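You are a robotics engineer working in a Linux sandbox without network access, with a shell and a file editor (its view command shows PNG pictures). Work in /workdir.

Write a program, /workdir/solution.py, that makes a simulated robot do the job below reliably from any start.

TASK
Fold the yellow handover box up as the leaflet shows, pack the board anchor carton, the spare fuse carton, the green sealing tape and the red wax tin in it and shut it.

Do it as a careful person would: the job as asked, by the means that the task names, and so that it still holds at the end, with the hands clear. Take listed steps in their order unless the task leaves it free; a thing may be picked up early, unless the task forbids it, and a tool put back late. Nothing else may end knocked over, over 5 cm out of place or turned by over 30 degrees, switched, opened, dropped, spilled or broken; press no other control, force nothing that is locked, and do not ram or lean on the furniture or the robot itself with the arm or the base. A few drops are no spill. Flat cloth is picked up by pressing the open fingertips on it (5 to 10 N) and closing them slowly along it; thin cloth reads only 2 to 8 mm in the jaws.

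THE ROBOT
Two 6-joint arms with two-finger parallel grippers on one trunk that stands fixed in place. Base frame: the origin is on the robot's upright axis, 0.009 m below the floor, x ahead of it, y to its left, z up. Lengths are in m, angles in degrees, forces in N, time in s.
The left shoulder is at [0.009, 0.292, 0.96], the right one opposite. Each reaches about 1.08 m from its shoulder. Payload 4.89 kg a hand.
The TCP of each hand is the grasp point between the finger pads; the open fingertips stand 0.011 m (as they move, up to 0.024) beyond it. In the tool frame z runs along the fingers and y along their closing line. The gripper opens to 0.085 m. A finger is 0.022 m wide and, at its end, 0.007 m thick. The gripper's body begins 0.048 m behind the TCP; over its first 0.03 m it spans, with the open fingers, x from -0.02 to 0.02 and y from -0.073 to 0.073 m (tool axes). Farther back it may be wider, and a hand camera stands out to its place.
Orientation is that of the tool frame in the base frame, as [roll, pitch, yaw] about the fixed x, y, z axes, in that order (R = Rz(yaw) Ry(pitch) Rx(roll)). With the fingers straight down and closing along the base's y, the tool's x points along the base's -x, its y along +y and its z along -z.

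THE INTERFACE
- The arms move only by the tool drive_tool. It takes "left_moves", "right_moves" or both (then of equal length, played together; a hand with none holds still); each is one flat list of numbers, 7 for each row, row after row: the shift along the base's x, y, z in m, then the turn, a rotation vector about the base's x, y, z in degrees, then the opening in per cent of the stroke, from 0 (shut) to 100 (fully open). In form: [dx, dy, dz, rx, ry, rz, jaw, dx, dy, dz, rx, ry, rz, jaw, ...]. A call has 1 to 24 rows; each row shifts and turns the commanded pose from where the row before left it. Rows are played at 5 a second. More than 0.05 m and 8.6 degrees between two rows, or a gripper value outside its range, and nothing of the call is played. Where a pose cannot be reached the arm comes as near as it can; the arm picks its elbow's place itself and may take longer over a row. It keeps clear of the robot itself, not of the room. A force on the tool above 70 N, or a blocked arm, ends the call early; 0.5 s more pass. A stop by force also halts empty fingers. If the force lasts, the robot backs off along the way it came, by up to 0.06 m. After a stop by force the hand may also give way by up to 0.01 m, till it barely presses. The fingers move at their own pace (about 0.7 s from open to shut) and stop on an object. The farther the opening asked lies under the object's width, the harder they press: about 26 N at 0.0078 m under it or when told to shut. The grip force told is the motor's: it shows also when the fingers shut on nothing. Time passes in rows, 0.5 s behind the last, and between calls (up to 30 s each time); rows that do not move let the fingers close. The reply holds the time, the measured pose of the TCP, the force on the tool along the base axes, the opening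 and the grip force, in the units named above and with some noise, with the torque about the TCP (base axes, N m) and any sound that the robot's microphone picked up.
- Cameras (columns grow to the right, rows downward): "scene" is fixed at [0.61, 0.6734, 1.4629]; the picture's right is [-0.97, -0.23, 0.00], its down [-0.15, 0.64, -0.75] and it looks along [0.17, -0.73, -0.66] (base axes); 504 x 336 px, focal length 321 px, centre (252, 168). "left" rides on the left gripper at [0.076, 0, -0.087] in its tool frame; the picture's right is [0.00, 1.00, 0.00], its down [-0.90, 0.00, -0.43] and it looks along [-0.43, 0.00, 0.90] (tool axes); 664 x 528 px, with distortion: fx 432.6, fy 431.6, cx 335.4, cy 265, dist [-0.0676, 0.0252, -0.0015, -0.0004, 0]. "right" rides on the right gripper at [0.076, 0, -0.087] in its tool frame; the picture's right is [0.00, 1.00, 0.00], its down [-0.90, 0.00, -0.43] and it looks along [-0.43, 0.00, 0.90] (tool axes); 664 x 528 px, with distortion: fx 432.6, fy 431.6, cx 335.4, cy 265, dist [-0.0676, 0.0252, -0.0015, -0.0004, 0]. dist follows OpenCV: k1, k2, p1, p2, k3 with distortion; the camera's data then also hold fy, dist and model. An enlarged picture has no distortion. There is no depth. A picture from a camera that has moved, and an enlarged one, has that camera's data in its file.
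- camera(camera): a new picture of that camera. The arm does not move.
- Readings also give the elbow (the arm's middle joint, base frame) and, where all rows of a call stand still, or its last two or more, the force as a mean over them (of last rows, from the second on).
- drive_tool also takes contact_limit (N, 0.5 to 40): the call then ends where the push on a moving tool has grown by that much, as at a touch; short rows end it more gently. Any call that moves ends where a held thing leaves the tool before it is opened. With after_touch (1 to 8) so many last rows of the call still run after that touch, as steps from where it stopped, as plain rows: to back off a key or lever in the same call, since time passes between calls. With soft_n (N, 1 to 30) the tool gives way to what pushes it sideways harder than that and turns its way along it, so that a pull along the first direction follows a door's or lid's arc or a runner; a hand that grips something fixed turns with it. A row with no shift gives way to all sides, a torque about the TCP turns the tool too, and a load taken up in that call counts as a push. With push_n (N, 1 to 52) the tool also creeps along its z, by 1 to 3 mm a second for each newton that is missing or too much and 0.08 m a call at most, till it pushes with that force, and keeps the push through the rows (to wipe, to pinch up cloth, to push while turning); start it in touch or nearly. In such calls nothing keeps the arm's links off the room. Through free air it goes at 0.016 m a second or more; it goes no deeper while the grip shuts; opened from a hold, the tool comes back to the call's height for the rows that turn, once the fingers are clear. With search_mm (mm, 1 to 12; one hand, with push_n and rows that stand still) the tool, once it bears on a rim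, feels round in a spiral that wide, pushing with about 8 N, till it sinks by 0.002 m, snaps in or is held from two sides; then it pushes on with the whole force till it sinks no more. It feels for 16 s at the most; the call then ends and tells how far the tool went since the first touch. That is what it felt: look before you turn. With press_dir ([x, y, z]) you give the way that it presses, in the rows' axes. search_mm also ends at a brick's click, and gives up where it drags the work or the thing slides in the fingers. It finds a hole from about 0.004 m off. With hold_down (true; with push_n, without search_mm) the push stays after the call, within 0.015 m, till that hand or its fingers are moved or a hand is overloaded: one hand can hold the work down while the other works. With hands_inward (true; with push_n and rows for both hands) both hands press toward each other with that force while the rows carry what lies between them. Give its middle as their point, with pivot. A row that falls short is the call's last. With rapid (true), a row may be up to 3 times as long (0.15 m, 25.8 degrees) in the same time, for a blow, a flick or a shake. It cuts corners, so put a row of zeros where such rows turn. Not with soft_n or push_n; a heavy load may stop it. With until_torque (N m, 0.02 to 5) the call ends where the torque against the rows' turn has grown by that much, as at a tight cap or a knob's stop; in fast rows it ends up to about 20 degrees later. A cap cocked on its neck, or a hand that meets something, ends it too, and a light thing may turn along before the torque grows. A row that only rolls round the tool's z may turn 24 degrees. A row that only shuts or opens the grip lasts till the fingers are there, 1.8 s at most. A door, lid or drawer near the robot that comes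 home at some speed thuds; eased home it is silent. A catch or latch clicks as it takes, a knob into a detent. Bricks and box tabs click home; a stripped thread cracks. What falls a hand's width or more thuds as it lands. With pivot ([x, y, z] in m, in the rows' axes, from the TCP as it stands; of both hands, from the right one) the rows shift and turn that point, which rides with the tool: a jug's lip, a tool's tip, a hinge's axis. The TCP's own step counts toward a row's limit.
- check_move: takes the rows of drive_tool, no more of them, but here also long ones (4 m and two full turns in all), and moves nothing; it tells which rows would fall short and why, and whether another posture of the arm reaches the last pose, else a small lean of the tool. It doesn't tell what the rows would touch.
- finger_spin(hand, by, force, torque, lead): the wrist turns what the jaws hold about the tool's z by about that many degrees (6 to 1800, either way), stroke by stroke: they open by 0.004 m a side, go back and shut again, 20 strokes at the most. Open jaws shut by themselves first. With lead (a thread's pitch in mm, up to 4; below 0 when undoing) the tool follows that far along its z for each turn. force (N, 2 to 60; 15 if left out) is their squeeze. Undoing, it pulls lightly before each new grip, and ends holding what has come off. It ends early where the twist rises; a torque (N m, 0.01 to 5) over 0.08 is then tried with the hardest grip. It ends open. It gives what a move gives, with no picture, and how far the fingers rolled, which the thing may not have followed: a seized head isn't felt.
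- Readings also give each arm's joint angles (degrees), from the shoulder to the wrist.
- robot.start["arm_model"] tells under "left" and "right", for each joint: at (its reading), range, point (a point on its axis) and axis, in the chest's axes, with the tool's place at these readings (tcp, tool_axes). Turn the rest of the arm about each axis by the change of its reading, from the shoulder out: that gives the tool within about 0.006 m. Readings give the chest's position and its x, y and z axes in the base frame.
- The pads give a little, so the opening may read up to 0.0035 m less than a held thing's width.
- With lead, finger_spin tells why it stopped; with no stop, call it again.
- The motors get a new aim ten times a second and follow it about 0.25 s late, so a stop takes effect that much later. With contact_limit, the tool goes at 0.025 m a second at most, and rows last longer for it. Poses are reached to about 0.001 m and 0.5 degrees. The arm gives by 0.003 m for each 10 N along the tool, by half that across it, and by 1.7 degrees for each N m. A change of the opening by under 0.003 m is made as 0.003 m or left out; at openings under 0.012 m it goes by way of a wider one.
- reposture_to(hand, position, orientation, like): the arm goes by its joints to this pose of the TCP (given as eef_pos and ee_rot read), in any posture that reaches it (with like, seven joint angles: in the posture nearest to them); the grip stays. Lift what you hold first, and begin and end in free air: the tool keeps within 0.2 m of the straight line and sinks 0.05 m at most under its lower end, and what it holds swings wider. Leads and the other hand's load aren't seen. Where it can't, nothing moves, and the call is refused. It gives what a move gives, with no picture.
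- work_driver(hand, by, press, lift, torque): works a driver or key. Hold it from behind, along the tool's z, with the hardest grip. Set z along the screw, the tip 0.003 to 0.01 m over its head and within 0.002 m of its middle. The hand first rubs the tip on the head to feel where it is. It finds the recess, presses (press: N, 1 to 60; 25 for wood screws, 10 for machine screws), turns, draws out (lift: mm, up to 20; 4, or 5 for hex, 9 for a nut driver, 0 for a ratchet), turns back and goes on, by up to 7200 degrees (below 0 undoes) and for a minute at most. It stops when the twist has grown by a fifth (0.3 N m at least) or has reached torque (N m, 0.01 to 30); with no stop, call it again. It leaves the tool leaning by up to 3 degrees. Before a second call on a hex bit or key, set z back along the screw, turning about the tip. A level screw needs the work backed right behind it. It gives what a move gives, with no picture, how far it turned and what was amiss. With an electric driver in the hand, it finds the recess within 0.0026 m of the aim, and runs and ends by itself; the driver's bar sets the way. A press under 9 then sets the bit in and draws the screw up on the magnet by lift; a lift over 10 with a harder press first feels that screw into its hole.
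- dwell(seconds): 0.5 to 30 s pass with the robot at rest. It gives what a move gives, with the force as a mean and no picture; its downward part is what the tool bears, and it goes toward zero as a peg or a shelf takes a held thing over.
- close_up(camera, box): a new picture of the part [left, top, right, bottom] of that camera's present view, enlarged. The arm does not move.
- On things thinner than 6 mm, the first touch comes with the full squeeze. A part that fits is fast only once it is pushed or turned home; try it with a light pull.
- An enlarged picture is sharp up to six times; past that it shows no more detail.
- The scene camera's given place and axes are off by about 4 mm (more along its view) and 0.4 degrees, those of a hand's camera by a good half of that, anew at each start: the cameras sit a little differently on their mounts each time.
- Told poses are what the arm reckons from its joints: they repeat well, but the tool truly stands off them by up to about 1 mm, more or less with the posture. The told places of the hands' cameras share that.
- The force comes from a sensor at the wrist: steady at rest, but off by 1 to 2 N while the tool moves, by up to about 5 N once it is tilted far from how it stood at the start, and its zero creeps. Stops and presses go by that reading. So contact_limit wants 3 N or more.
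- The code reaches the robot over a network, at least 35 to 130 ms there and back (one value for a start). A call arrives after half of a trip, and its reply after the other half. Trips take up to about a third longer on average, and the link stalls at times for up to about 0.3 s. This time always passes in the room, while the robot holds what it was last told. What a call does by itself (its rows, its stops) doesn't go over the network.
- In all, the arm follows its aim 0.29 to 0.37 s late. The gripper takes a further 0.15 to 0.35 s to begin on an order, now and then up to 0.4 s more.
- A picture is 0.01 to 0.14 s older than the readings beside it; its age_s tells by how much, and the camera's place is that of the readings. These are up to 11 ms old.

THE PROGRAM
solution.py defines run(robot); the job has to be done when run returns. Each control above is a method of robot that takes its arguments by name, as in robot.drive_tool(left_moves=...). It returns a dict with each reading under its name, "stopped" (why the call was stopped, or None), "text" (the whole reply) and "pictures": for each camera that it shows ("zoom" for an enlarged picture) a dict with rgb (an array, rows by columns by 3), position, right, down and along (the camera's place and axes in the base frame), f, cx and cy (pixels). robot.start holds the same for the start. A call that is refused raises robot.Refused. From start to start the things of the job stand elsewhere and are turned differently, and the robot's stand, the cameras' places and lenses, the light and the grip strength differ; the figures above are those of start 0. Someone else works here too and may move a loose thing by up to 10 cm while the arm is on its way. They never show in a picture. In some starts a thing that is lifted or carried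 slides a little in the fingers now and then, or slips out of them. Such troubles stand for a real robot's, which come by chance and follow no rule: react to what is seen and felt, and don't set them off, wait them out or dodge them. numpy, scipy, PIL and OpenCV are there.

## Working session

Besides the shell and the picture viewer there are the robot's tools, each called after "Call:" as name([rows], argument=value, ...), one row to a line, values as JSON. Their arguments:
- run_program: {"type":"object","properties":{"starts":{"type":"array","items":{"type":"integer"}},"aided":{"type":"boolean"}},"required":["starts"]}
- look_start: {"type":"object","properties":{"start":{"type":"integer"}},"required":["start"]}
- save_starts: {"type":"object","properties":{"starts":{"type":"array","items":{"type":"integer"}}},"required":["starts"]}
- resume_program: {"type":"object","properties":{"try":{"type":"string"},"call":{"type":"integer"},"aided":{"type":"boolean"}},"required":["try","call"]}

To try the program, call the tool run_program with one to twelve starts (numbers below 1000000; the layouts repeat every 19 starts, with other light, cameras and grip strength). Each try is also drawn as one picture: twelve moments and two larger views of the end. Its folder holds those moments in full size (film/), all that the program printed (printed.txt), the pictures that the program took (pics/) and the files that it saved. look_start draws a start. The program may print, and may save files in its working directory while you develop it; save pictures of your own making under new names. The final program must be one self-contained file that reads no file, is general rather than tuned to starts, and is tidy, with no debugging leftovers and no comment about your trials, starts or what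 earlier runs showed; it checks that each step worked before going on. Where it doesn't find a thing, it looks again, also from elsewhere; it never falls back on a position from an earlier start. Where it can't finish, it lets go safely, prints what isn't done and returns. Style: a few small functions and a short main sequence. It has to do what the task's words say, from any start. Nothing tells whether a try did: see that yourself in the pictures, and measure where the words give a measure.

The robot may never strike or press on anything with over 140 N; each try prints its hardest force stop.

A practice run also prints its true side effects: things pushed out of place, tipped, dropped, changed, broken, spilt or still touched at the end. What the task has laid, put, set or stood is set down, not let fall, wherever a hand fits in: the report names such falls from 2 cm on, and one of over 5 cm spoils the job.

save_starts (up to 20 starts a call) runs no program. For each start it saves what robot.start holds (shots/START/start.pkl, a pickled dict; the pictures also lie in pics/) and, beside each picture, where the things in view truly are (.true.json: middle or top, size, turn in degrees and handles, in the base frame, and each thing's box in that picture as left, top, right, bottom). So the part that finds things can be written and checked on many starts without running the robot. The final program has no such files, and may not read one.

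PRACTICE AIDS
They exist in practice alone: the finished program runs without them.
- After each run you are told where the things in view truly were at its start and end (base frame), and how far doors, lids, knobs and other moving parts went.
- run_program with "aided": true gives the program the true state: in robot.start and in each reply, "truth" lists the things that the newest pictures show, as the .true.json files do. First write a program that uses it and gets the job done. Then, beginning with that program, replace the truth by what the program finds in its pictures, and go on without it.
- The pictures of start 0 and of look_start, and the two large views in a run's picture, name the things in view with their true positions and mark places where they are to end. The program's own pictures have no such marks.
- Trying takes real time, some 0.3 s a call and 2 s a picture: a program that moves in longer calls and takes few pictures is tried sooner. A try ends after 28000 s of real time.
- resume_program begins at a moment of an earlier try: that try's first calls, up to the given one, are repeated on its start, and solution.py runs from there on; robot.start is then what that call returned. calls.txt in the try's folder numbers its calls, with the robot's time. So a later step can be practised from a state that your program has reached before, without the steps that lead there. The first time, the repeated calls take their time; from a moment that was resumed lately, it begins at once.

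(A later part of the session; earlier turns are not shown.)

```bash
cd /workdir; cat dev/dbg.py dev/y1.py dev/y2.py mk.py sec ed.py mont.py; ls runs/041*
```

```text
# ---- development aids ----
import builtins, pickle, os, traceback
def log(*a):
    with open('log.txt','a') as f: builtins.print(*a,file=f)
def print(*a): log(*a); builtins.print(*a)
def _f(v,n=0): return ','.join('%.*f'%(n,x) for x in v)
_AB={'near':'l','far':'r','front':'f','back':'b'}
def _abbr(k):
    return {'front':'fw','back':'bw','flap':'lf','near wing':'llw','far wing':'rlw'}.get(k) or ''.join(_AB.get(w,w[0]) for w in k.split())
class Spy:
    def __init__(s,robot):
        s._r=robot; s.start=robot.start; s.Refused=robot.Refused; s.n=0; s.truth={}; s.fresh=set(); s.rig=None; s.note(robot.start)
    def note(s,r):
        if r.get('truth'):
            s.fresh=set()
            for t in r['truth']:
                k=t['name'].replace('yellow handover box','').strip() or 'box'; s.truth[k]=t; s.fresh.add(k)
    def true_pose(s):
        b=s.truth['box']; A=[];B=[]
        for k,q in (('left side',(-91.5,0)),('right side',(91.5,0)),('back wall',(0,96.5)),('front wall',(0,-96.5))):
            if k in s.fresh: A.append(q);B.append(np.array(s.truth[k]['pivot'][:2])*1000)
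        A=np.array(A+[(0,0)])@(1,1j);B=np.array(B+[np.array(b['centre'][:2])*1000])@(1,1j)
        yaw=np.degrees(np.angle(((B-B.mean())*np.conj(A-A.mean())).sum())) if len(A)>3 else b['yaw']
        c=(B-A*np.exp(1j*np.radians(yaw))).mean()
        return np.array([c.real,c.imag,(sum(b['foot_top_z'])+b['centre'][2])*1000/3-1.4]),yaw
    def ang(s):
        g=s.rig
        if 'box' not in s.truth or g is None: return ''
        c,yaw=s.true_pose()
        return '| %s y%.1f t%d '%(_f(g.local(c),1),yaw-g.known['yaw'],s.truth['box']['tilt'])+s.changed()
    def changed(s):
        old=s.__dict__.setdefault('old',{}); out=[]
        for k,t in sorted(s.truth.items()):
            if 'now' in t and k in s.fresh and abs(t['now']-old.get(k,0))>0.7: old[k]=t['now']; out.append(''.join(w[0] for w in k.split())+'=%.0f'%t['now'])
        return ' '.join(out)
    def __getattr__(s,name):
        fn=getattr(s._r,name)
        def call(**kw):
            r=fn(**kw); s.n+=1; s.note(r); g=s.rig
            if g is None: return r
            extra=[l for l in r['text'].split('\n') if l and not l.startswith(('left_','right_','chest','time_s','left joints','right joints'))]
            extra=' | '.join(extra).replace('the force on the tool changed by as much as was asked; the commanded pose now lies on the row\'s line, as far along as the tool got','touch')[:260]
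            if name=='drive_tool':
                g.reading=r
                for h in ('left','right'):
                    if h+'_moves' in kw: log(s.n,h[0].upper(),_f(g.tip(h),1),'g%.1f'%g.gap(h),'F',_f(g.force(h),1),s.ang(),extra and '!! '+extra)
            if name=='dwell':
                c=s.changed()
                if c or extra: log(s.n,'wait',c,extra and '!! '+extra)
            if name=='camera':
                pickle.dump(dict(camera=kw['camera'],picture=r['pictures'][kw['camera']],known=dict(g.known),truth={k:s.truth[k] for k in s.fresh},pose=s.true_pose() if 'box' in s.truth else None),open('v%03d.pkl'%s.n,'wb'))
            return r
        return call
_fit=fit
def fit(figures,shape,views,spreads):
    q=_fit(figures,shape,views,spreads); s=SPY[0]
    if shape is box_shape:
        e=''
        if 'box' in s.truth: c,yaw=s.true_pose(); e='err %s y%.1f'%(_f((frame(figures)[0]-c)@frame(figures)[1],1),figures['yaw']-yaw)
        T={''.join(w[0] for w in k.split()):t['now'] for k,t in s.truth.items() if 'now' in t}
        log(s.n,'FIT %.2f'%q,_f(frame(figures)[0],1),'%.1f'%figures['yaw'],e,' '.join('%s=%.0f'%(_abbr(k),figures[k])+('/%.0f'%T[_abbr(k)] if _abbr(k) in T else '') for k in PANELS if figures.get(k)))
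    return q
SPY=[]
def snap(rig,c=(0,0,30),r=170):
    s=rig.robot
    cam=SC[0] if SC else s._r.camera(camera='scene')['pictures']['scene']
    if not SC: s.n+=1
    SC[:]=[cam]
    d=rig.world(np.array(c,float))/1000-cam['position']; z=d@cam['along']; u=cam['cx']+cam['f']*(d@cam['right'])/z; v=cam['cy']+cam['f']*(d@cam['down'])/z; w=cam['f']*r/1000/z
    s.close_up(camera='scene',box=[int(max(0,u-w)),int(max(0,v-w/1.5)),int(min(504,u+w)),int(min(336,v+w/1.5))]); log(s.n,'snap',s.ang())
SC=[]
def checkpoint(rig,name):
    pickle.dump(dict(n=rig.robot.n,name=name,at=rig.reading['left_eef_pos'],state={k:v for k,v in rig.__dict__.items() if k not in('robot','reading')}),open('cp_%s.pkl'%name,'wb')); log('== checkpoint',name,rig.robot.n,'t=%.0f'%rig.reading['time_s'])
def begin(robot):
    spy=Spy(robot); SPY[:]=[spy]; cp=None
    if RESUME:
        cp=min(map(pickle.loads,RESUME),key=lambda c:np.linalg.norm(np.subtract(c['at'],robot.start['left_eef_pos']))); spy.n=cp['n']
    rig=Rig(spy); spy.rig=rig
    if cp: rig.__dict__.update(cp['state'])
    return rig,cp and cp['name']
def dev_run(robot,steps):
    rig,done=begin(robot); names=[f.__name__ for f in steps]
    for f in steps[names.index(done)+1 if done in names else 0:]:
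        try: f(rig)
        except Exception as e:
            print('FAILED',f.__name__,repr(e)); log(traceback.format_exc()[-600:]); snap(rig,(0,50,30),260); return
        rig.wait(0.5); checkpoint(rig,f.__name__)
    print('DONE')
_best=best_shift
def best_shift(rig,*a):
    s=_best(rig,*a); log('SHIFT',_f(s),'reach',[round(float(max(spare_reach(rig,h,(w[0]+s,*w[1:])) for h in hs))) for hs,w in a[0]],'edge',[round(float(off_table_edge(rig,rig.world(s+(*p,0))))) for p in a[1]]); return s
_spot=spot_item
def spot_item(rig,view,item):
    ok=_spot(rig,view,item); t=rig.robot.truth.get(item.name); e=''
    if ok:
        f,d=rig.items[item.name]; e=_f(rig.local(f))
        if t: e+=' err %s a%.0f'%(_f(f-np.array([*t['centre'][:2],t['foot_top_z'][0]])*1000,1),(np.degrees(np.arctan2(d[1],d[0]))-t['yaw']+90)%180-90)
    log(rig.robot.n,'ITEM',item.name,ok,e); return ok
def survey(rig):
    assert spot_blank(rig.known, take_view(rig,'scene'))
    assert view_blank(rig)
    log({k:round(v,2) for k,v in rig.known.items()})
    hover(rig,'right',(-60,-380,260),pointing(-X)); take_view(rig,'right')
def slide(rig):
    A=pointing(-X); h='left'
    rig.travel(h,pose((0,0,15),A,70)); rig.move(h,pose((0,0,-5),A,70),step=2,contact_limit=4)
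    rig.move(h,rig.shifted(h,-5*Z),step=3)
    rig.move(h,rig.shifted(h,(-15,15,0)),step=6); rig.move(h,rig.shifted(h,(-15,25,0)),step=6)
    rig.move(h,rig.shifted(h,8*Z),step=3); rig.move(h,rig.shifted(h,100*Z))
    look(rig)
def run(robot): dev_run(robot,[survey,slide])
def run(robot): dev_run(robot,[survey,place_blank,raise_sides,turn_ears_in,raise_front,roll_front,lock_front,place_tray,raise_back,pin_lid,fold_wings,crease_lid,pack,shut_lid])
#!/usr/bin/env python3
"""mk.py [NNN[,NNN..]:checkpoint] files... -> solution.py"""
import sys,glob,pickle,py_compile
a=sys.argv[1:]; R=[]
if ':' in a[0]:
    rs,c=a.pop(0).split(':')
    for r in rs.split(','):
        d=glob.glob('/workdir/runs/'+(r.replace('/','_start') if '/' in r else r+'_*'))[0]; b=open(d+'/cp_%s.pkl'%c,'rb').read(); R.append(b); print('resume',d.split('/')[-1],pickle.loads(b)['n'])
open('/workdir/solution.py','w').write(''.join(open('/workdir/dev/%s.py'%f).read()+'\n' for f in a)+('RESUME=%r\n'%R if 'dbg' in a else ''))
py_compile.compile('/workdir/solution.py',doraise=True)
#!/bin/bash
# sec RUN/START step [lines]: log of one step
f=runs/${1/\//_start}/log.txt
awk -v s="$2" '/^== checkpoint/||/^FAILED/{ if($3==s||$2==s){printf "%s",b; print; exit}; b=""; next}{b=b $0 "\n"}' $f | sed 's/ t0 / /; s/stopped in row/row/; s/; the commanded.*//' | cut -c1-${3:-170}
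def sub(f,a,b,n=1):
    p='/workdir/dev/%s.py'%f; s=open(p).read(); assert s.count(a)>=1,(f,a); assert n==0 or s.count(a)==n,(f,a,s.count(a)); open(p,'w').write(s.replace(a,b))
def fn(f,name,new):
    """replace a top-level function or a method by name"""
    import ast
    p='/workdir/dev/%s.py'%f; s=open(p).read(); L=s.split('\n')
    n=[x for x in ast.walk(ast.parse(s)) if isinstance(x,(ast.FunctionDef,ast.ClassDef)) and x.name==name][0]
    a,b=n.lineno-1,n.end_lineno
    if not new.strip():
        while b<len(L) and not L[b].strip(): b+=1
        L[a:b]=[]
    else: L[a:b]=new.strip('\n').split('\n')
    open(p,'w').write('\n'.join(L))
import sys
from PIL import Image, ImageDraw
def mont(files,out,cols=3,scale=1.0):
    ims=[Image.open(f).convert('RGB') for f in files]
    w=max(i.width for i in ims); h=max(i.height for i in ims)
    w=int(w*scale);h=int(h*scale)
    W=Image.new('RGB',(w*cols,h*((len(ims)+cols-1)//cols)))
    for k,(im,f) in enumerate(zip(ims,files)):
        im=im.resize((int(im.width*scale),int(im.height*scale)),Image.LANCZOS)
        ImageDraw.Draw(im).text((3,3),f.split('/')[-1],fill=(0,255,255))
        W.paste(im,((k%cols)*w,(k//cols)*h))
    W.save(out)
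if __name__=='__main__':
    mont(sys.argv[4:],sys.argv[1],int(sys.argv[2]),float(sys.argv[3]))
runs/041_start0:
calls.txt
cp_lock_front.pkl
cp_pin_lid.pkl
cp_place_blank.pkl
cp_place_tray.pkl
cp_raise_back.pkl
cp_raise_front.pkl
cp_raise_sides.pkl
cp_roll_front.pkl
cp_survey.pkl
cp_turn_ears_in.pkl
film
film.png
log.txt
pics
printed.txt
solution.py
v003.pkl
v009.pkl
v014.pkl
v018.pkl
v022.pkl
v026.pkl
v030.pkl
v034.pkl
v046.pkl
v053.pkl
v055.pkl
v069.pkl
v071.pkl
v083.pkl
v155.pkl
v180.pkl
v182.pkl
v193.pkl
v219.pkl
v221.pkl
v233.pkl
v346.pkl
v348.pkl
v360.pkl
v395.pkl
v397.pkl
v410.pkl

runs/041_start1:
calls.txt
cp_place_blank.pkl
cp_raise_sides.pkl
cp_survey.pkl
cp_turn_ears_in.pkl
film
film.png
log.txt
pics
printed.txt
solution.py
v003.pkl
v009.pkl
v014.pkl
v018.pkl
v022.pkl
v026.pkl
v030.pkl
v034.pkl
v046.pkl
v053.pkl
v055.pkl
v069.pkl
v071.pkl
v083.pkl
v125.pkl
v150.pkl
v152.pkl
v163.pkl
v189.pkl
v191.pkl
v203.pkl

runs/041_start12:
calls.txt
cp_place_blank.pkl
cp_raise_front.pkl
cp_raise_sides.pkl
cp_roll_front.pkl
cp_survey.pkl
cp_turn_ears_in.pkl
film
film.png
log.txt
pics
printed.txt
solution.py
v003.pkl
v009.pkl
v014.pkl
v018.pkl
v022.pkl
v026.pkl
v030.pkl
v034.pkl
v046.pkl
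v053.pkl
v055.pkl
v069.pkl
v071.pkl
v083.pkl
v125.pkl
v150.pkl
v152.pkl
v163.pkl
v189.pkl
v191.pkl
v203.pkl

runs/041_start3:
calls.txt
cp_place_blank.pkl
cp_raise_front.pkl
cp_raise_sides.pkl
cp_roll_front.pkl
cp_survey.pkl
cp_turn_ears_in.pkl
film
film.png
log.txt
pics
printed.txt
solution.py
v003.pkl
v009.pkl
v014.pkl
v018.pkl
v022.pkl
v026.pkl
v030.pkl
v034.pkl
v046.pkl
v053.pkl
v055.pkl
v069.pkl
v071.pkl
v083.pkl
v140.pkl
v165.pkl
v167.pkl
v178.pkl
v204.pkl
v206.pkl
v218.pkl

runs/041_start9:
calls.txt
cp_place_blank.pkl
cp_survey.pkl
film
film.png
log.txt
pics
printed.txt
solution.py
v003.pkl
v009.pkl
v014.pkl
v018.pkl
v022.pkl
v026.pkl
v030.pkl
v034.pkl
v046.pkl
v053.pkl
v055.pkl
v069.pkl
v071.pkl
v083.pkl
```

```bash
cd /workdir; for s in 3 12; do ./sec 041/$s raise_front 130; ./sec 041/$s roll_front 130; done
```

```text
209 L -0.5,-0.2,73.3 g0.0 F -0.4,-0.6,2.4 | -0.2,1.3,-0.3 y0.1  
210 L 0.1,0.1,16.9 g0.0 F -0.5,-0.8,1.7 | -0.2,1.3,-0.3 y0.1  
211 L -0.2,-0.1,5.7 g0.0 F -0.2,-0.9,2.9 | -0.2,1.3,-0.3 y0.1  !! row 9 (left hand): touch
212 L -0.3,-0.1,4.9 g0.0 F -4.9,-1.0,18.9 | -0.2,1.3,-0.3 y0.1  
213 L -0.2,-0.1,5.0 g0.0 F -7.0,-0.4,38.0 | -0.2,1.3,-0.3 y0.1  
214 L -0.2,-0.0,5.0 g0.0 F -1.0,-2.7,42.3 | -0.2,1.3,-0.3 y0.1  
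215 L -0.2,-0.0,5.1 g0.0 F -1.0,-2.6,44.7 | -0.2,1.3,-0.3 y0.1  
216 L -0.2,-0.0,5.0 g0.0 F -0.6,-2.7,42.5 | -0.2,1.3,-0.3 y0.1  
218 FIT 0.91 748.1,215.3,749.2 10.6 err 0.2,-1.0,0.3 y-0.4 rs=89/89 rbe=81/81 rfe=81/80 ls=89/88 lbe=81/81 lfe=81/81
220 R -17.1,-170.4,74.4 g85.1 F -0.5,0.2,-0.1 | -0.2,1.0,-0.3 y0.4  
221 R -16.9,-170.4,10.9 g85.1 F 0.0,0.1,-0.1 | -0.2,1.0,-0.3 y0.4  
222 R -16.8,-170.5,3.4 g85.8 F -1.8,0.3,3.8 | -0.2,1.0,-0.3 y0.4  
223 R -16.6,-162.8,3.3 g85.8 F -1.2,-5.2,4.0 | -0.2,1.0,-0.3 y0.4  
224 R -16.6,-162.7,3.1 g85.8 F -2.0,-9.6,2.9 | -0.2,1.0,-0.3 y0.4  
225 R -16.4,-162.3,8.9 g85.8 F -1.3,-10.1,-0.4 | -0.2,1.0,-0.3 y0.4 fw=1 iw=2 wt=2 
226 R -16.3,-160.7,19.9 g85.8 F -1.8,-8.1,0.1 | -0.2,1.0,-0.3 y0.4 fw=4 iw=5 wt=5 
227 R -16.6,-157.1,32.7 g85.8 F -0.6,-7.9,0.6 | -0.2,1.0,-0.3 y0.4 fw=7 iw=9 wt=9 
228 R -16.4,-151.5,45.1 g85.8 F -1.4,-7.5,2.0 | -0.2,1.0,-0.3 y0.4 fw=10 iw=12 wt=13 
229 R -16.2,-143.6,55.0 g85.8 F -0.4,-6.0,1.5 | -0.2,1.0,-0.3 y0.4 fw=11 iw=14 wt=21 
230 R -16.7,-131.8,63.6 g85.1 F 0.6,-0.6,-1.2 | -0.2,1.0,-0.3 y0.4 fw=0 iw=-2 wt=5 
231 R -16.5,-120.2,69.8 g85.1 F 0.3,-0.2,-0.9 | -0.2,1.0,-0.3 y0.4  
233 R -16.5,-132.7,83.1 g85.1 F 0.0,0.0,-1.5 | 0.0,0.9,-0.3 y0.3  
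234 R -16.2,-186.4,38.2 g85.1 F 1.7,1.5,-0.8 | 0.0,0.9,-0.3 y0.3  
235 R -16.1,-120.2,95.4 g85.1 F 1.3,1.6,-1.0 | 0.0,0.9,-0.3 y0.3  
236 R -16.3,-152.4,68.4 g0.0 F 1.6,1.8,-0.8 | 0.0,0.9,-0.3 y0.3  
238 R -17.1,-170.6,74.6 g85.1 F -0.4,-0.0,-0.5 | 0.0,0.9,-0.3 y0.3  
239 R -17.0,-170.0,11.5 g85.1 F -0.6,0.1,-0.1 | 0.0,0.9,-0.3 y0.3  
240 R -17.0,-170.5,3.7 g85.1 F -1.7,0.2,2.0 | 0.0,0.9,-0.3 y0.3  
241 R -16.6,-162.5,3.3 g85.8 F -0.7,-7.0,2.9 | 0.0,0.9,-0.3 y0.3  
242 R -16.6,-162.4,3.2 g85.8 F -1.9,-10.1,3.4 | 0.0,0.9,-0.3 y0.3  
243 R -16.9,-161.7,10.0 g85.8 F 0.9,-9.4,0.4 | 0.1,1.1,-0.3 y0.3 iw=1 wt=9 
244 R -16.8,-158.8,21.7 g85.8 F 0.4,-7.6,1.4 | 0.1,1.1,-0.3 y0.3 iw=6 wt=16 
245 R -16.6,-154.6,32.8 g85.8 F -0.5,-7.3,0.9 | 0.1,1.1,-0.3 y0.3 fw=3 iw=10 wt=20 
246 R -16.6,-147.6,44.5 g85.8 F -2.6,-7.2,1.5 | 0.1,1.1,-0.3 y0.3 fw=6 iw=13 wt=25 
247 R -17.0,-140.6,53.9 g85.8 F 0.8,-5.7,0.6 | 0.1,1.1,-0.3 y0.3 fw=9 iw=14 wt=31 
248 R -16.7,-130.1,61.2 g85.1 F 0.9,-3.4,0.2 | 0.1,1.1,-0.3 y0.3 fw=10 wt=42 
249 R -17.0,-119.1,67.4 g85.1 F -0.3,-3.3,-0.3 | 0.1,1.1,-0.3 y0.3 fw=13 wt=51 
251 R -17.1,-133.2,83.0 g85.1 F -0.5,0.8,-0.5 | 0.1,1.3,-0.3 y0.3 fw=0 iw=-0 wt=24 
252 R -16.6,-186.8,39.5 g85.1 F 2.7,1.7,-0.6 | 0.1,1.3,-0.3 y0.3  
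253 R -16.7,-120.4,95.5 g85.1 F 2.5,-0.5,-2.1 | 0.1,1.3,-0.3 y0.3 fw=28 iw=6 rs=88 wt=42 
254 R -16.8,-154.6,69.3 g5.6 F 0.1,-2.1,1.1 | 0.1,1.3,-0.3 y0.3 fw=22 iw=7 wt=47 
255 R -17.3,-93.8,90.9 g4.9 F -0.6,-4.2,3.7 | 0.1,1.3,-0.3 y0.3 fw=62 lfe=86 ls=85 rfe=85 rs=84 wt=51 
== checkpoint raise_front 256 t=450
257 R -16.9,-149.8,50.5 g3.5 F -11.6,-1.4,28.7 | 0.1,1.3,-0.3 y0.3 fw=-0 iw=19 lfe=81 rfe=80 wt=72 
258 wait iw=21 wt=71 
259 R -17.2,-114.0,85.2 g3.8 F -4.2,-3.8,0.0 | 0.3,1.3,-0.3 y0.5 fw=45 iw=10 lfe=82 rfe=81 wt=56 
261 R -16.7,-150.0,63.9 g3.2 F -3.0,-0.9,2.0 | 0.3,1.3,-0.3 y0.5 fw=14 iw=13 lfe=81 rfe=80 wt=60 
262 R -14.4,-150.5,65.2 g30.1 F -0.0,0.8,-0.2 | 0.3,1.3,-0.3 y0.5 fw=18 iw=9 wt=44 
263 R -14.1,-151.0,104.6 g30.1 F -1.0,0.2,-0.3 | 0.3,1.3,-0.3 y0.5 fw=17 iw=8 wt=39 
264 R -15.0,-192.9,57.6 g51.4 F 1.1,1.6,-0.6 | 0.3,1.3,-0.3 y0.5  
265 R -14.6,-82.9,62.1 g54.2 F 2.4,-2.7,3.6 | 0.3,1.3,-0.3 y0.5 fw=56 iw=13 lfe=101 ls=86 rfe=102 rs=86 wt=98 
266 R -14.8,-79.2,54.5 g49.7 F 2.1,-1.1,2.8 | 0.3,1.3,-0.3 y0.5 lfe=93 rfe=94 wt=96 
267 R -14.8,-78.8,47.3 g46.9 F 0.8,-3.1,3.8 | 0.3,1.3,-0.3 y0.5 fw=60 lfe=99 ls=87 rfe=101 rs=87 
268 R -14.7,-80.1,40.1 g40.3 F -1.1,-1.1,2.7 | 0.3,1.3,-0.3 y0.5 fw=55 iw=15 lfe=93 ls=89 rfe=95 rs=89 wt=97 !! row 3 (right hand)
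269 R -16.3,-81.2,37.0 g41.3 F 3.1,-2.7,4.6 | 0.3,1.3,-0.3 y0.5  
270 R -17.4,-83.9,30.5 g36.4 F 1.4,1.5,9.7 | 0.3,1.3,-0.3 y0.5 fw=50 iw=16 lfe=89 ls=90 rfe=91 rs=90 wt=98 
271 R -17.6,-84.1,31.3 g46.5 F -0.8,-0.8,3.4 | 0.3,1.3,-0.3 y0.5 fw=42 lfe=89 rfe=89 rs=90 wt=102 
272 R -17.6,-90.4,18.1 g35.3 F 0.3,0.0,3.1 | 0.3,1.3,-0.3 y0.5 iw=15 lfe=88 rfe=88 wt=103 
== checkpoint roll_front 273 t=490
194 L -1.2,-0.8,73.0 g0.0 F -1.5,0.4,0.4 | -0.0,1.3,0.4 y0.0  
195 L -0.8,-0.8,17.1 g0.0 F -1.5,0.3,0.4 | -0.0,1.3,0.4 y0.0  
196 L -0.9,-0.7,5.8 g0.0 F -1.7,0.3,1.6 | -0.0,1.3,0.4 y0.0  !! row 9 (left hand): touch
197 L -0.9,-0.6,5.5 g0.0 F -5.4,1.4,18.8 | -0.0,1.3,0.4 y0.0  
198 L -0.9,-0.7,5.6 g0.0 F -4.9,-0.6,33.2 | -0.0,1.3,0.4 y0.0  
199 L -0.9,-0.7,5.6 g0.0 F -4.8,2.4,44.6 | -0.0,1.3,0.4 y0.0  
200 L -0.9,-0.7,5.6 g0.0 F -0.6,-0.6,41.4 | -0.0,1.3,0.4 y0.0  
201 L -0.9,-0.7,5.6 g0.0 F -0.8,-0.6,41.9 | -0.0,1.3,0.4 y0.0  
203 FIT 0.93 747.1,217.0,747.9 21.7 err 0.4,-1.8,-0.4 y-0.3 rs=89/89 rbe=81/81 rfe=81/81 ls=89/88 lbe=81/81 lfe=81/81
205 R -17.2,-170.9,73.5 g85.2 F -0.6,0.8,0.2 | -0.4,1.8,0.4 y0.3  
206 R -17.3,-171.1,10.6 g85.2 F -0.8,0.2,0.5 | -0.4,1.8,0.4 y0.3  
207 R -16.5,-171.4,4.0 g85.6 F -0.3,0.0,5.4 | -0.4,1.8,0.4 y0.3  
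208 R -16.0,-163.5,4.2 g85.6 F -0.0,-5.3,5.5 | -0.4,1.8,0.4 y0.3  
209 R -16.1,-163.4,4.3 g85.6 F 1.0,-5.0,4.3 | -0.4,1.8,0.4 y0.3  
210 R -16.0,-163.1,10.6 g85.6 F 3.3,-6.5,-0.1 | -0.4,1.8,0.4 y0.3 fw=2 iw=1 wt=2 
211 R -15.8,-161.3,21.7 g85.6 F -0.4,-6.6,-0.1 | -0.4,1.8,0.4 y0.3 fw=5 iw=4 wt=5 
212 R -15.8,-157.1,33.7 g85.6 F 1.6,-8.6,1.6 | -0.4,1.8,0.4 y0.3 fw=6 iw=10 wt=10 
213 R -16.0,-151.6,45.3 g85.6 F 1.7,-8.0,2.2 | -0.3,2.0,0.4 y0.1 fw=9 iw=13 wt=14 
214 R -16.1,-143.4,55.9 g85.2 F -0.3,-6.0,1.4 | -0.3,2.0,0.4 y0.1 fw=10 iw=14 wt=24 
215 R -16.9,-131.3,62.6 g85.2 F -0.7,0.3,-0.5 | -0.3,2.0,0.4 y0.1 fw=0 iw=-2 wt=7 
216 R -16.9,-119.8,69.0 g85.2 F -0.1,0.3,-0.4 | -0.3,2.0,0.4 y0.1  
218 R -16.3,-132.8,82.0 g85.2 F -0.6,1.3,-0.5 | -0.3,2.0,0.4 y0.1  
219 R -16.3,-186.8,37.3 g85.2 F -0.1,0.2,-0.7 | -0.3,2.0,0.4 y0.1  
220 R -16.7,-120.7,95.3 g85.2 F 2.4,-3.1,0.6 | -0.4,4.6,0.4 y0.1 fw=10 iw=18 wt=53 
221 R -16.7,-152.8,67.4 g0.0 F 1.1,-1.9,0.0 | -0.4,4.6,0.4 y0.1 iw=14 wt=60 
223 R -17.9,-169.6,73.8 g84.8 F -0.4,0.7,0.1 | -0.4,4.6,0.4 y0.1 fw=-0 iw=5 wt=31 
224 R -17.8,-169.8,11.8 g84.8 F -0.7,0.6,0.0 | -0.4,4.6,0.4 y0.1  
225 R -17.9,-170.5,4.1 g85.6 F -2.3,-0.4,5.8 | -0.4,4.6,0.4 y0.1  
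226 R -17.6,-159.9,4.2 g85.2 F 0.1,-1.9,4.5 | -0.4,4.6,0.4 y0.1  
227 R -18.4,-155.6,4.3 g85.2 F -0.6,-2.1,3.7 | -0.4,4.6,0.4 y0.1  
228 R -17.8,-154.1,10.9 g84.8 F -0.7,0.7,-0.1 | -0.4,4.6,0.4 y0.1  
229 R -18.0,-151.0,20.2 g84.8 F -0.6,0.6,-0.5 | -0.4,4.4,0.4 y0.1  
230 R -18.3,-146.5,31.5 g85.2 F -0.9,0.1,-0.4 | -0.4,4.4,0.4 y0.1 fw=3 wt=33 
231 R -18.3,-139.7,41.6 g85.2 F -0.9,-0.5,0.0 | -0.4,4.4,0.4 y0.1 fw=5 iw=7 wt=39 
232 R -18.2,-131.3,50.5 g85.2 F -0.0,-0.6,-0.9 | -0.4,4.4,0.4 y0.1 fw=8 iw=9 wt=44 
233 R -18.5,-122.1,57.3 g85.2 F -0.9,-1.2,-0.9 | -0.4,4.4,0.4 y0.1 fw=10 iw=11 wt=51 
234 R -18.5,-112.1,62.0 g85.2 F -1.0,-1.3,-0.1 | -0.4,4.4,0.4 y0.1 fw=13 iw=12 wt=56 
236 R -18.0,-132.5,83.3 g84.8 F -0.7,1.4,0.0 | -0.3,4.4,0.4 y0.1 fw=0 iw=5 wt=31 
237 R -17.6,-186.4,39.0 g84.8 F -0.0,0.5,-0.7 | -0.3,4.4,0.4 y0.1  
238 R -17.6,-120.3,96.1 g85.2 F 1.0,-1.6,-1.9 | -0.3,4.4,0.4 y0.1 fw=18 iw=11 wt=52 
239 R -17.8,-152.5,69.3 g0.0 F 1.0,-1.2,-0.4 | -0.3,4.4,0.4 y0.1 fw=12 iw=14 wt=58 
241 R -17.9,-170.6,73.7 g84.8 F -0.9,0.6,0.0 | -0.1,4.1,0.4 y0.3 fw=5 iw=6 wt=31 
242 R -17.8,-170.8,10.9 g84.8 F -1.0,-0.0,0.3 | -0.1,4.1,0.4 y0.3  
243 R -18.1,-171.3,3.8 g85.6 F -2.9,-0.3,4.9 | -0.1,4.1,0.4 y0.3  
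244 R -17.4,-162.0,4.4 g85.6 F -1.2,-3.0,6.9 | -0.1,4.1,0.4 y0.3  
245 R -17.3,-159.9,4.4 g85.2 F -1.3,-2.7,5.1 | -0.1,4.1,0.4 y0.3  
246 R -18.2,-158.1,10.0 g84.8 F -0.8,0.5,-0.9 | -0.1,4.1,0.4 y0.3  
247 R -18.1,-154.8,20.3 g84.8 F -0.8,0.5,-0.7 | -0.1,4.1,0.4 y0.3  
248 R -17.9,-148.7,31.4 g84.8 F -1.0,0.5,-0.7 | -0.1,4.1,0.4 y0.3  
249 R -17.8,-142.6,41.7 g84.8 F -1.1,0.2,-0.6 | -0.1,4.1,0.4 y0.3 fw=8 wt=34 
250 R -17.9,-134.3,50.3 g85.2 F -1.7,-0.6,-0.5 | -0.1,4.1,0.4 y0.3 fw=9 iw=8 wt=40 
251 R -17.7,-125.1,57.7 g85.2 F -0.1,-1.1,0.0 | -0.1,4.1,0.4 y0.3 fw=12 iw=9 wt=46 
252 R -17.6,-114.9,62.5 g85.2 F -2.0,-1.0,-0.4 | -0.1,4.1,0.4 y0.3 fw=14 iw=11 wt=53 
254 R -17.8,-133.2,82.6 g84.8 F -0.8,1.1,0.0 | 0.0,4.0,0.4 y0.3 fw=4 iw=5 wt=31 
255 R -17.6,-186.9,38.1 g84.8 F 0.5,0.4,-0.8 | -0.0,3.9,0.4 y0.5  
256 R -17.3,-120.3,94.9 g85.2 F -0.3,-1.3,-2.3 | -0.0,3.9,0.4 y0.5 fw=21 iw=10 wt=49 
257 R -17.1,-154.5,68.4 g4.4 F 0.4,-2.3,-0.6 | -0.0,3.9,0.4 y0.5 fw=17 wt=51 
258 R -17.3,-94.6,89.0 g4.0 F 4.5,-2.2,2.9 | -0.0,3.9,0.4 y0.5 fw=55 iw=12 lfe=84 ls=86 rfe=84 rs=85 wt=57 
== checkpoint raise_front 259 t=458
260 R -17.3,-152.2,52.6 g3.2 F -8.9,-2.4,33.1 | -0.0,3.9,0.4 y0.5 fw=-0 iw=47 lfe=81 rfe=81 wt=43 
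261 wait iw=81 wt=13 
262 R -17.4,-113.8,83.9 g3.6 F 2.2,-1.7,0.4 | -0.0,3.9,0.4 y0.5 fw=40 iw=41 wt=35 
263 wait iw=42 
264 R -17.4,-149.7,63.0 g3.2 F 1.4,0.8,0.4 | -0.2,3.9,0.4 y0.5 fw=10 iw=46 wt=34 
265 R -16.9,-150.5,63.4 g30.0 F -0.9,0.9,-0.3 | -0.2,3.9,0.4 y0.5 iw=43 wt=32 
266 R -17.4,-149.8,102.8 g30.0 F -0.4,0.6,-0.8 | -0.0,3.9,0.4 y0.5  
267 R -18.2,-192.6,57.2 g51.6 F 0.4,0.4,-1.1 | -0.0,3.9,0.4 y0.5  
268 R -17.7,-81.1,58.7 g52.0 F -0.4,-2.2,1.4 | -0.0,3.9,0.4 y0.5 fw=23 iw=82 lfe=96 rfe=96 wt=65 
269 R -17.0,-78.1,51.9 g46.8 F -1.3,-0.1,1.0 | -0.0,3.9,0.4 y0.5 fw=17 lfe=88 rfe=88 wt=63 
270 R -16.9,-78.0,43.9 g44.0 F -0.3,-0.5,1.3 | -0.0,3.9,0.4 y0.5 fw=15 iw=84 lfe=88 rfe=88 
271 R -17.3,-81.3,34.8 g36.4 F -2.1,-0.0,1.9 | -0.0,3.9,0.4 y0.5 fw=13 iw=90 
272 R -17.8,-85.1,25.6 g27.2 F -2.1,1.0,2.3 | -0.0,3.9,0.4 y0.5 fw=10 iw=100 
273 R -17.2,-85.9,25.6 g31.2 F -1.3,1.4,2.4 | -0.0,3.9,0.4 y0.5 fw=6 lfe=86 rfe=86 
274 R -17.3,-90.9,16.5 g14.0 F -0.7,2.5,2.2 | -0.0,3.9,0.4 y0.5 fw=6 iw=112 lfe=87 rfe=87 wt=59 
== checkpoint roll_front 275 t=494
```

```bash
cd /workdir; ./sec 041/0 raise_front 130; ./sec 041/0 roll_front 130;  ./sec 041/0 lock_front 130
```

```text
224 L 0.6,-0.8,72.6 g0.0 F 0.0,1.1,-1.6 | -0.0,-0.3,1.1 y-0.6  
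225 L 0.8,-0.1,15.8 g0.0 F 0.3,1.2,-1.9 | -0.0,-0.3,1.1 y-0.6  
226 L 0.9,-0.2,5.4 g0.0 F 0.3,0.7,-0.4 | -0.0,-0.3,1.1 y-0.6  !! row 9 (left hand): touch
227 L 0.7,-0.2,5.0 g0.0 F -4.0,-0.6,15.0 | -0.0,-0.3,1.1 y-0.6  
228 L 0.7,-0.2,5.1 g0.0 F -7.3,-1.4,35.2 | -0.0,-0.3,1.1 y-0.6  
229 L 0.8,-0.1,5.0 g0.0 F 0.5,-0.3,37.0 | 0.2,-0.3,1.1 y-0.6  
230 L 0.7,-0.1,5.0 g0.0 F -2.4,1.3,41.6 | 0.2,-0.3,1.1 y-0.6  
231 L 0.7,-0.1,5.0 g0.0 F -2.3,1.4,41.8 | 0.2,-0.3,1.1 y-0.6  
233 FIT 0.93 716.7,8.2,752.8 -24.6 err 0.4,-0.0,-1.1 y0.2 rs=89/88 rbe=81/81 rfe=81/81 ls=89/88 lbe=81/81 lfe=81/81
235 R -17.6,-170.5,74.4 g85.1 F -0.2,-0.1,0.2 | -0.4,0.0,1.1 y-0.2  
236 R -17.0,-170.7,11.4 g85.1 F -0.2,-0.5,0.5 | -0.4,0.0,1.1 y-0.2  
237 R -16.9,-170.8,4.6 g85.6 F 0.2,-1.7,6.7 | -0.4,0.0,1.1 y-0.2  
238 R -17.0,-164.1,4.2 g85.6 F -0.3,-12.7,6.1 | -0.4,0.0,1.1 y-0.2  
239 R -17.0,-164.1,4.3 g85.6 F -0.2,-13.6,4.4 | -0.4,0.0,1.1 y-0.2  
240 R -17.1,-163.6,11.0 g85.6 F 0.5,-12.4,0.3 | -0.5,0.2,1.1 y-0.2 iw=3 wt=3 
241 R -16.9,-161.6,22.5 g85.6 F 1.6,-8.4,0.1 | -0.3,0.3,1.1 y-0.2 fw=3 iw=6 wt=6 
242 R -16.9,-157.9,34.7 g85.6 F 0.2,-8.6,1.6 | -0.3,0.3,1.1 y-0.2 fw=6 iw=10 wt=10 
243 R -17.2,-152.3,46.8 g85.6 F 0.7,-8.0,1.5 | -0.3,0.3,1.1 y-0.2 fw=10 iw=13 wt=13 
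244 R -17.0,-144.2,56.9 g85.6 F -0.0,-6.9,2.0 | -0.1,0.4,1.1 y-0.2 fw=11 iw=14 wt=23 
245 R -17.2,-133.3,65.1 g85.1 F 0.1,-0.5,-0.4 | -0.1,0.4,1.1 y-0.2 fw=0 iw=-2 wt=5 
246 R -17.5,-121.7,71.5 g85.1 F -0.2,-0.1,-0.5 | -0.1,0.4,1.1 y-0.2  
248 R -17.6,-132.5,82.9 g85.1 F -0.3,-0.0,-0.6 | -0.1,0.4,1.1 y-0.2  
249 R -17.5,-186.9,37.5 g85.1 F -0.6,-1.4,-0.9 | -0.1,0.4,1.1 y-0.2  
250 R -17.6,-120.5,94.8 g85.1 F -0.3,-2.2,-0.7 | -0.1,0.4,1.1 y-0.2  
251 R -17.5,-153.0,67.5 g0.0 F -0.3,-0.9,-0.5 | -0.1,0.4,1.1 y-0.2  
253 R -17.4,-170.2,74.2 g85.1 F -0.4,-0.1,0.1 | -0.1,0.4,1.1 y-0.2  
254 R -17.7,-170.8,11.6 g85.1 F -0.2,-0.2,0.2 | -0.1,0.4,1.1 y-0.2  
255 R -17.1,-170.7,4.6 g85.6 F 0.0,-1.2,6.0 | -0.1,0.4,1.1 y-0.2  
256 R -17.1,-163.5,4.3 g85.6 F 0.9,-14.3,5.4 | -0.1,0.4,1.1 y-0.2  
257 R -17.1,-163.3,4.4 g85.6 F 1.4,-15.3,2.7 | -0.1,0.4,1.1 y-0.2  
258 R -17.2,-162.7,10.8 g85.6 F -0.0,-14.6,1.5 | -0.1,0.4,1.1 y-0.2 iw=1 wt=9 
259 R -17.2,-160.2,22.4 g85.6 F 1.5,-6.6,0.5 | -0.1,0.4,1.1 y-0.2 iw=6 wt=16 
260 R -17.2,-155.3,34.4 g85.6 F -0.6,-8.8,1.3 | -0.1,0.4,1.1 y-0.2 fw=3 iw=10 wt=20 
261 R -17.1,-149.4,46.4 g85.6 F -0.9,-7.2,1.7 | -0.1,0.4,1.1 y-0.2 fw=7 iw=12 wt=24 
262 R -17.1,-140.9,56.2 g85.6 F 0.5,-6.1,1.9 | -0.2,0.6,1.1 y-0.2 fw=9 iw=14 wt=32 
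263 R -17.2,-131.0,64.3 g85.1 F 0.6,-4.0,0.8 | -0.2,0.6,1.1 y-0.2 fw=12 wt=40 
264 R -17.4,-120.3,70.0 g85.1 F -1.8,-3.7,0.1 | -0.2,0.6,1.1 y-0.2 fw=14 wt=50 
265 wait wt=51 
266 R -17.7,-132.1,83.2 g85.1 F -0.2,0.0,-0.4 | -0.2,0.6,1.1 y-0.2 fw=0 iw=-0 wt=24 
267 R -18.1,-186.3,38.5 g85.1 F -0.7,-1.4,-0.8 | -0.2,0.6,1.1 y-0.2  
268 R -17.6,-120.0,95.4 g85.1 F 0.0,-2.2,-2.5 | -0.2,0.6,1.1 y-0.2 fw=31 iw=6 rs=88 wt=40 
269 R -17.7,-154.0,69.5 g7.7 F -3.5,-6.9,2.1 | -0.0,0.7,1.1 y-0.3 fw=29 iw=4 ls=87 
271 R -17.2,-169.0,73.2 g85.1 F -0.8,0.2,0.2 | -0.0,0.7,1.1 y-0.3 fw=13 iw=1 wt=25 
272 R -17.3,-168.5,9.5 g85.1 F -0.6,-0.3,-0.3 | -0.0,0.7,1.1 y-0.3  
273 R -17.8,-169.2,4.4 g85.6 F -2.1,-2.4,9.7 | -0.0,0.7,1.1 y-0.3 fw=12 
274 R -16.8,-158.7,4.9 g85.6 F 0.0,-5.1,7.4 | -0.0,0.7,1.1 y-0.3  
275 R -17.1,-153.9,5.0 g85.6 F -1.1,-5.5,7.2 | -0.0,0.7,1.1 y-0.3  
276 R -17.7,-152.2,9.2 g85.1 F -0.3,-0.3,-0.9 | -0.0,0.7,1.1 y-0.3  
277 R -17.5,-148.8,19.4 g85.1 F -0.0,-0.1,-0.4 | 0.1,0.5,1.1 y-0.4  
278 R -17.2,-144.2,30.5 g85.1 F -0.4,-1.0,-1.2 | 0.1,0.5,1.1 y-0.4 fw=16 wt=26 
279 R -17.0,-137.2,40.1 g85.1 F -0.4,-0.8,-0.8 | 0.1,0.5,1.1 y-0.4 fw=19 iw=2 wt=30 
280 R -17.0,-129.2,48.3 g85.1 F -0.7,-1.5,-0.2 | 0.1,0.5,1.1 y-0.4 fw=23 iw=4 wt=34 
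281 R -16.9,-120.2,55.6 g85.1 F -1.6,-1.3,-0.7 | 0.1,0.5,1.1 y-0.4 fw=26 iw=5 wt=38 
282 R -17.0,-110.5,59.7 g85.1 F -1.3,-2.0,-0.7 | 0.1,0.5,1.1 y-0.4 fw=28 iw=7 wt=43 
284 R -16.9,-130.7,81.4 g85.1 F -0.4,0.1,-0.9 | 0.1,0.5,1.1 y-0.4 fw=12 iw=1 wt=25 
285 R -16.9,-184.8,36.6 g85.1 F -1.1,-1.4,-0.3 | 0.1,0.5,1.1 y-0.4  
286 R -17.0,-118.4,93.9 g85.1 F -1.1,-2.6,-2.9 | 0.1,0.5,1.1 y-0.4 fw=35 iw=4 rs=87 wt=35 
287 R -17.2,-154.8,68.0 g6.7 F -2.7,-11.8,4.2 | 0.1,0.5,1.1 y-0.4 iw=-2 ls=86 wt=30 
288 R -17.0,-90.7,91.8 g3.5 F -0.8,-3.6,11.7 | 0.2,0.7,1.1 y-0.2 fw=84 iw=-4 lfe=89 ls=84 rfe=89 rs=84 wt=24 
== checkpoint raise_front 289 t=523
290 R -17.0,-145.7,40.0 g3.2 F -2.8,1.9,16.0 | 0.1,0.9,1.1 y-0.0 fw=-0 iw=15 lfe=81 rfe=81 wt=82 
292 R -16.9,-111.7,85.5 g3.5 F -0.0,-6.0,6.4 | 0.1,0.9,1.1 y-0.0 fw=61 iw=-1 lfe=84 ls=84 rfe=84 rs=83 wt=44 
294 R -17.0,-148.3,61.4 g3.2 F -0.8,-3.9,1.6 | 0.1,0.9,1.1 y-0.0 fw=24 iw=2 lfe=81 rfe=81 wt=58 
295 R -16.0,-146.0,59.8 g30.1 F -0.7,-0.8,-0.2 | 0.1,0.9,1.1 y-0.0 iw=3 wt=46 
296 R -16.5,-146.0,99.9 g30.1 F -0.3,-0.3,-0.8 | 0.1,0.9,1.1 y-0.0 wt=45 
297 R -17.1,-190.5,55.6 g51.2 F -1.2,-1.5,-0.4 | 0.1,0.9,1.1 y-0.0  
298 R -16.7,-79.2,58.4 g52.0 F -0.9,-5.5,2.0 | 0.1,0.9,1.1 y-0.0 fw=88 iw=6 lfe=92 rfe=93 wt=58 
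299 R -17.0,-75.1,50.4 g47.2 F -0.4,-2.5,1.8 | 0.1,0.9,1.1 y-0.0 fw=91 iw=17 lfe=99 ls=85 rfe=99 rs=85 wt=66 
300 R -16.7,-75.2,42.8 g43.2 F -2.0,-1.1,3.1 | 0.1,0.9,1.1 y-0.0 iw=21 lfe=95 ls=88 rfe=95 rs=88 wt=81 
301 R -17.3,-78.4,35.1 g36.8 F -0.9,-2.1,5.6 | 0.1,0.9,1.1 y-0.0 iw=23 lfe=93 ls=90 rfe=93 rs=90 wt=98 
302 R -16.8,-82.5,26.9 g28.5 F -1.5,-2.1,7.7 | 0.1,0.9,1.1 y-0.0 iw=45 lfe=92 rfe=92 wt=98 
303 R -15.6,-80.3,26.1 g33.3 F -1.1,-0.9,2.6 | 0.1,0.9,1.1 y-0.0 iw=40 lfe=90 rfe=90 wt=97 
304 R -16.2,-86.6,15.1 g21.6 F 1.1,6.0,0.5 | 0.1,0.9,1.1 y-0.0 fw=89 iw=73 wt=90 
305 wait iw=74 wt=89 
== checkpoint roll_front 305 t=562
306 R -15.6,-85.0,13.1 g24.8 F 0.2,1.0,0.0 | 0.1,0.9,1.1 y-0.0 iw=71 
307 R -15.9,-87.6,14.2 g20.3 F 4.2,2.8,-3.4 | 0.2,0.7,1.1 y-0.2 iw=87 wt=81 
308 L 0.9,0.9,6.0 g0.0 F 0.4,1.0,-1.3 | -0.6,0.6,1.1 y0.0  
309 L 0.9,1.2,106.3 g0.0 F 0.0,1.1,-2.0 | -0.8,0.5,1.1 y0.2 iw=87 
311 L 60.8,-95.2,72.0 g0.0 F 0.1,0.7,-0.7 | -1.3,1.1,1.1 y0.2 iw=89 wt=79 
312 R -14.7,-86.4,12.2 g22.4 F 0.1,0.2,0.4 | -0.6,1.0,1.8 y1.1 iw=82 wt=83 
313 R -17.0,-88.5,14.9 g18.9 F 0.2,-0.5,-0.4 | -2.3,0.9,2.8 y0.8 t1 bw=1 iw=93 wt=77 
314 R -16.9,-88.0,11.4 g18.9 F 0.8,-0.2,3.8 | -2.5,1.3,1.1 y1.0 bw=-0 
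315 L 61.4,-91.8,57.3 g0.0 F -1.6,0.3,5.8 | -2.5,1.3,1.1 y1.0  
316 L 61.5,-91.6,57.1 g0.0 F -2.9,-1.9,12.3 | -2.5,1.3,1.1 y1.0  
317 L 61.5,-91.6,57.0 g0.0 F -3.3,-3.7,19.2 | -2.5,1.3,1.1 y1.0  
318 L 61.8,-91.4,56.9 g0.0 F -7.0,-3.9,26.9 | -2.5,1.3,1.1 y1.0  
319 L 62.0,-91.1,56.8 g0.0 F -7.7,-5.4,33.7 | -2.5,1.3,1.1 y1.0  
321 R -16.0,-86.3,9.0 g24.0 F 0.7,-0.0,0.1 | -2.4,1.5,1.1 y0.9 iw=91 wt=78 
322 L 61.6,-95.3,72.7 g0.0 F 0.3,1.3,-0.8 | -2.2,0.5,1.1 y1.0 iw=86 wt=77 
323 R -14.1,-84.1,8.2 g28.5 F -0.6,-0.6,5.4 | -1.3,1.6,1.1 y0.8 iw=84 
324 R -17.0,-91.9,14.4 g9.1 F 0.3,0.6,-0.9 | -3.9,2.0,6.8 y0.7 bw=-1 fw=90 iw=109 wt=71 
325 R -16.8,-91.6,9.5 g9.1 F -0.1,0.0,-0.3 | -3.8,2.2,1.8 y0.8  
326 L 61.5,-91.3,58.2 g0.0 F -2.4,0.8,6.6 | -3.9,2.0,1.5 y0.7  
327 L 61.6,-91.2,57.9 g0.0 F -4.7,-1.5,14.5 | -3.7,2.0,1.1 y0.6  
328 L 61.7,-91.1,57.6 g0.0 F -4.6,-3.2,19.2 | -3.7,2.0,1.1 y0.6 bw=-0 iw=107 wt=73 
329 L 61.8,-91.0,56.7 g0.0 F -6.7,-2.9,26.1 | -3.7,2.0,1.1 y0.6 iw=100 wt=80 !! heard: click, click
330 L 61.9,-90.6,56.5 g0.0 F -8.2,-4.6,32.1 | -4.0,2.1,1.1 y0.8 iw=99 wt=81 
331 L 62.0,-90.0,55.4 g0.0 F -10.6,-4.6,38.0 | -3.8,1.8,1.1 y1.0 iw=90 wt=91 
332 L 62.0,-89.8,54.9 g0.0 F -12.8,-5.2,45.7 | -3.8,1.8,1.1 y1.0 iw=86 wt=94 
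334 R -16.4,-90.3,8.7 g14.4 F 0.6,-0.5,2.7 | -3.5,1.9,1.1 y1.1  
335 L 61.2,-93.7,72.9 g0.0 F -0.1,1.4,-0.7 | -3.3,2.0,1.1 y1.1 iw=86 
337 L -70.1,257.4,228.7 g85.1 F 0.2,0.8,-0.5 | -3.2,2.3,1.1 y0.9  
338 R -16.4,-87.2,8.4 g40.3 F -0.6,-0.9,1.7 | -2.9,8.4,1.1 y0.6  
339 R -16.2,-87.9,77.6 g40.3 F 0.1,0.4,-0.6 | -2.9,8.4,1.1 y0.6  
== checkpoint lock_front 340 t=630
```

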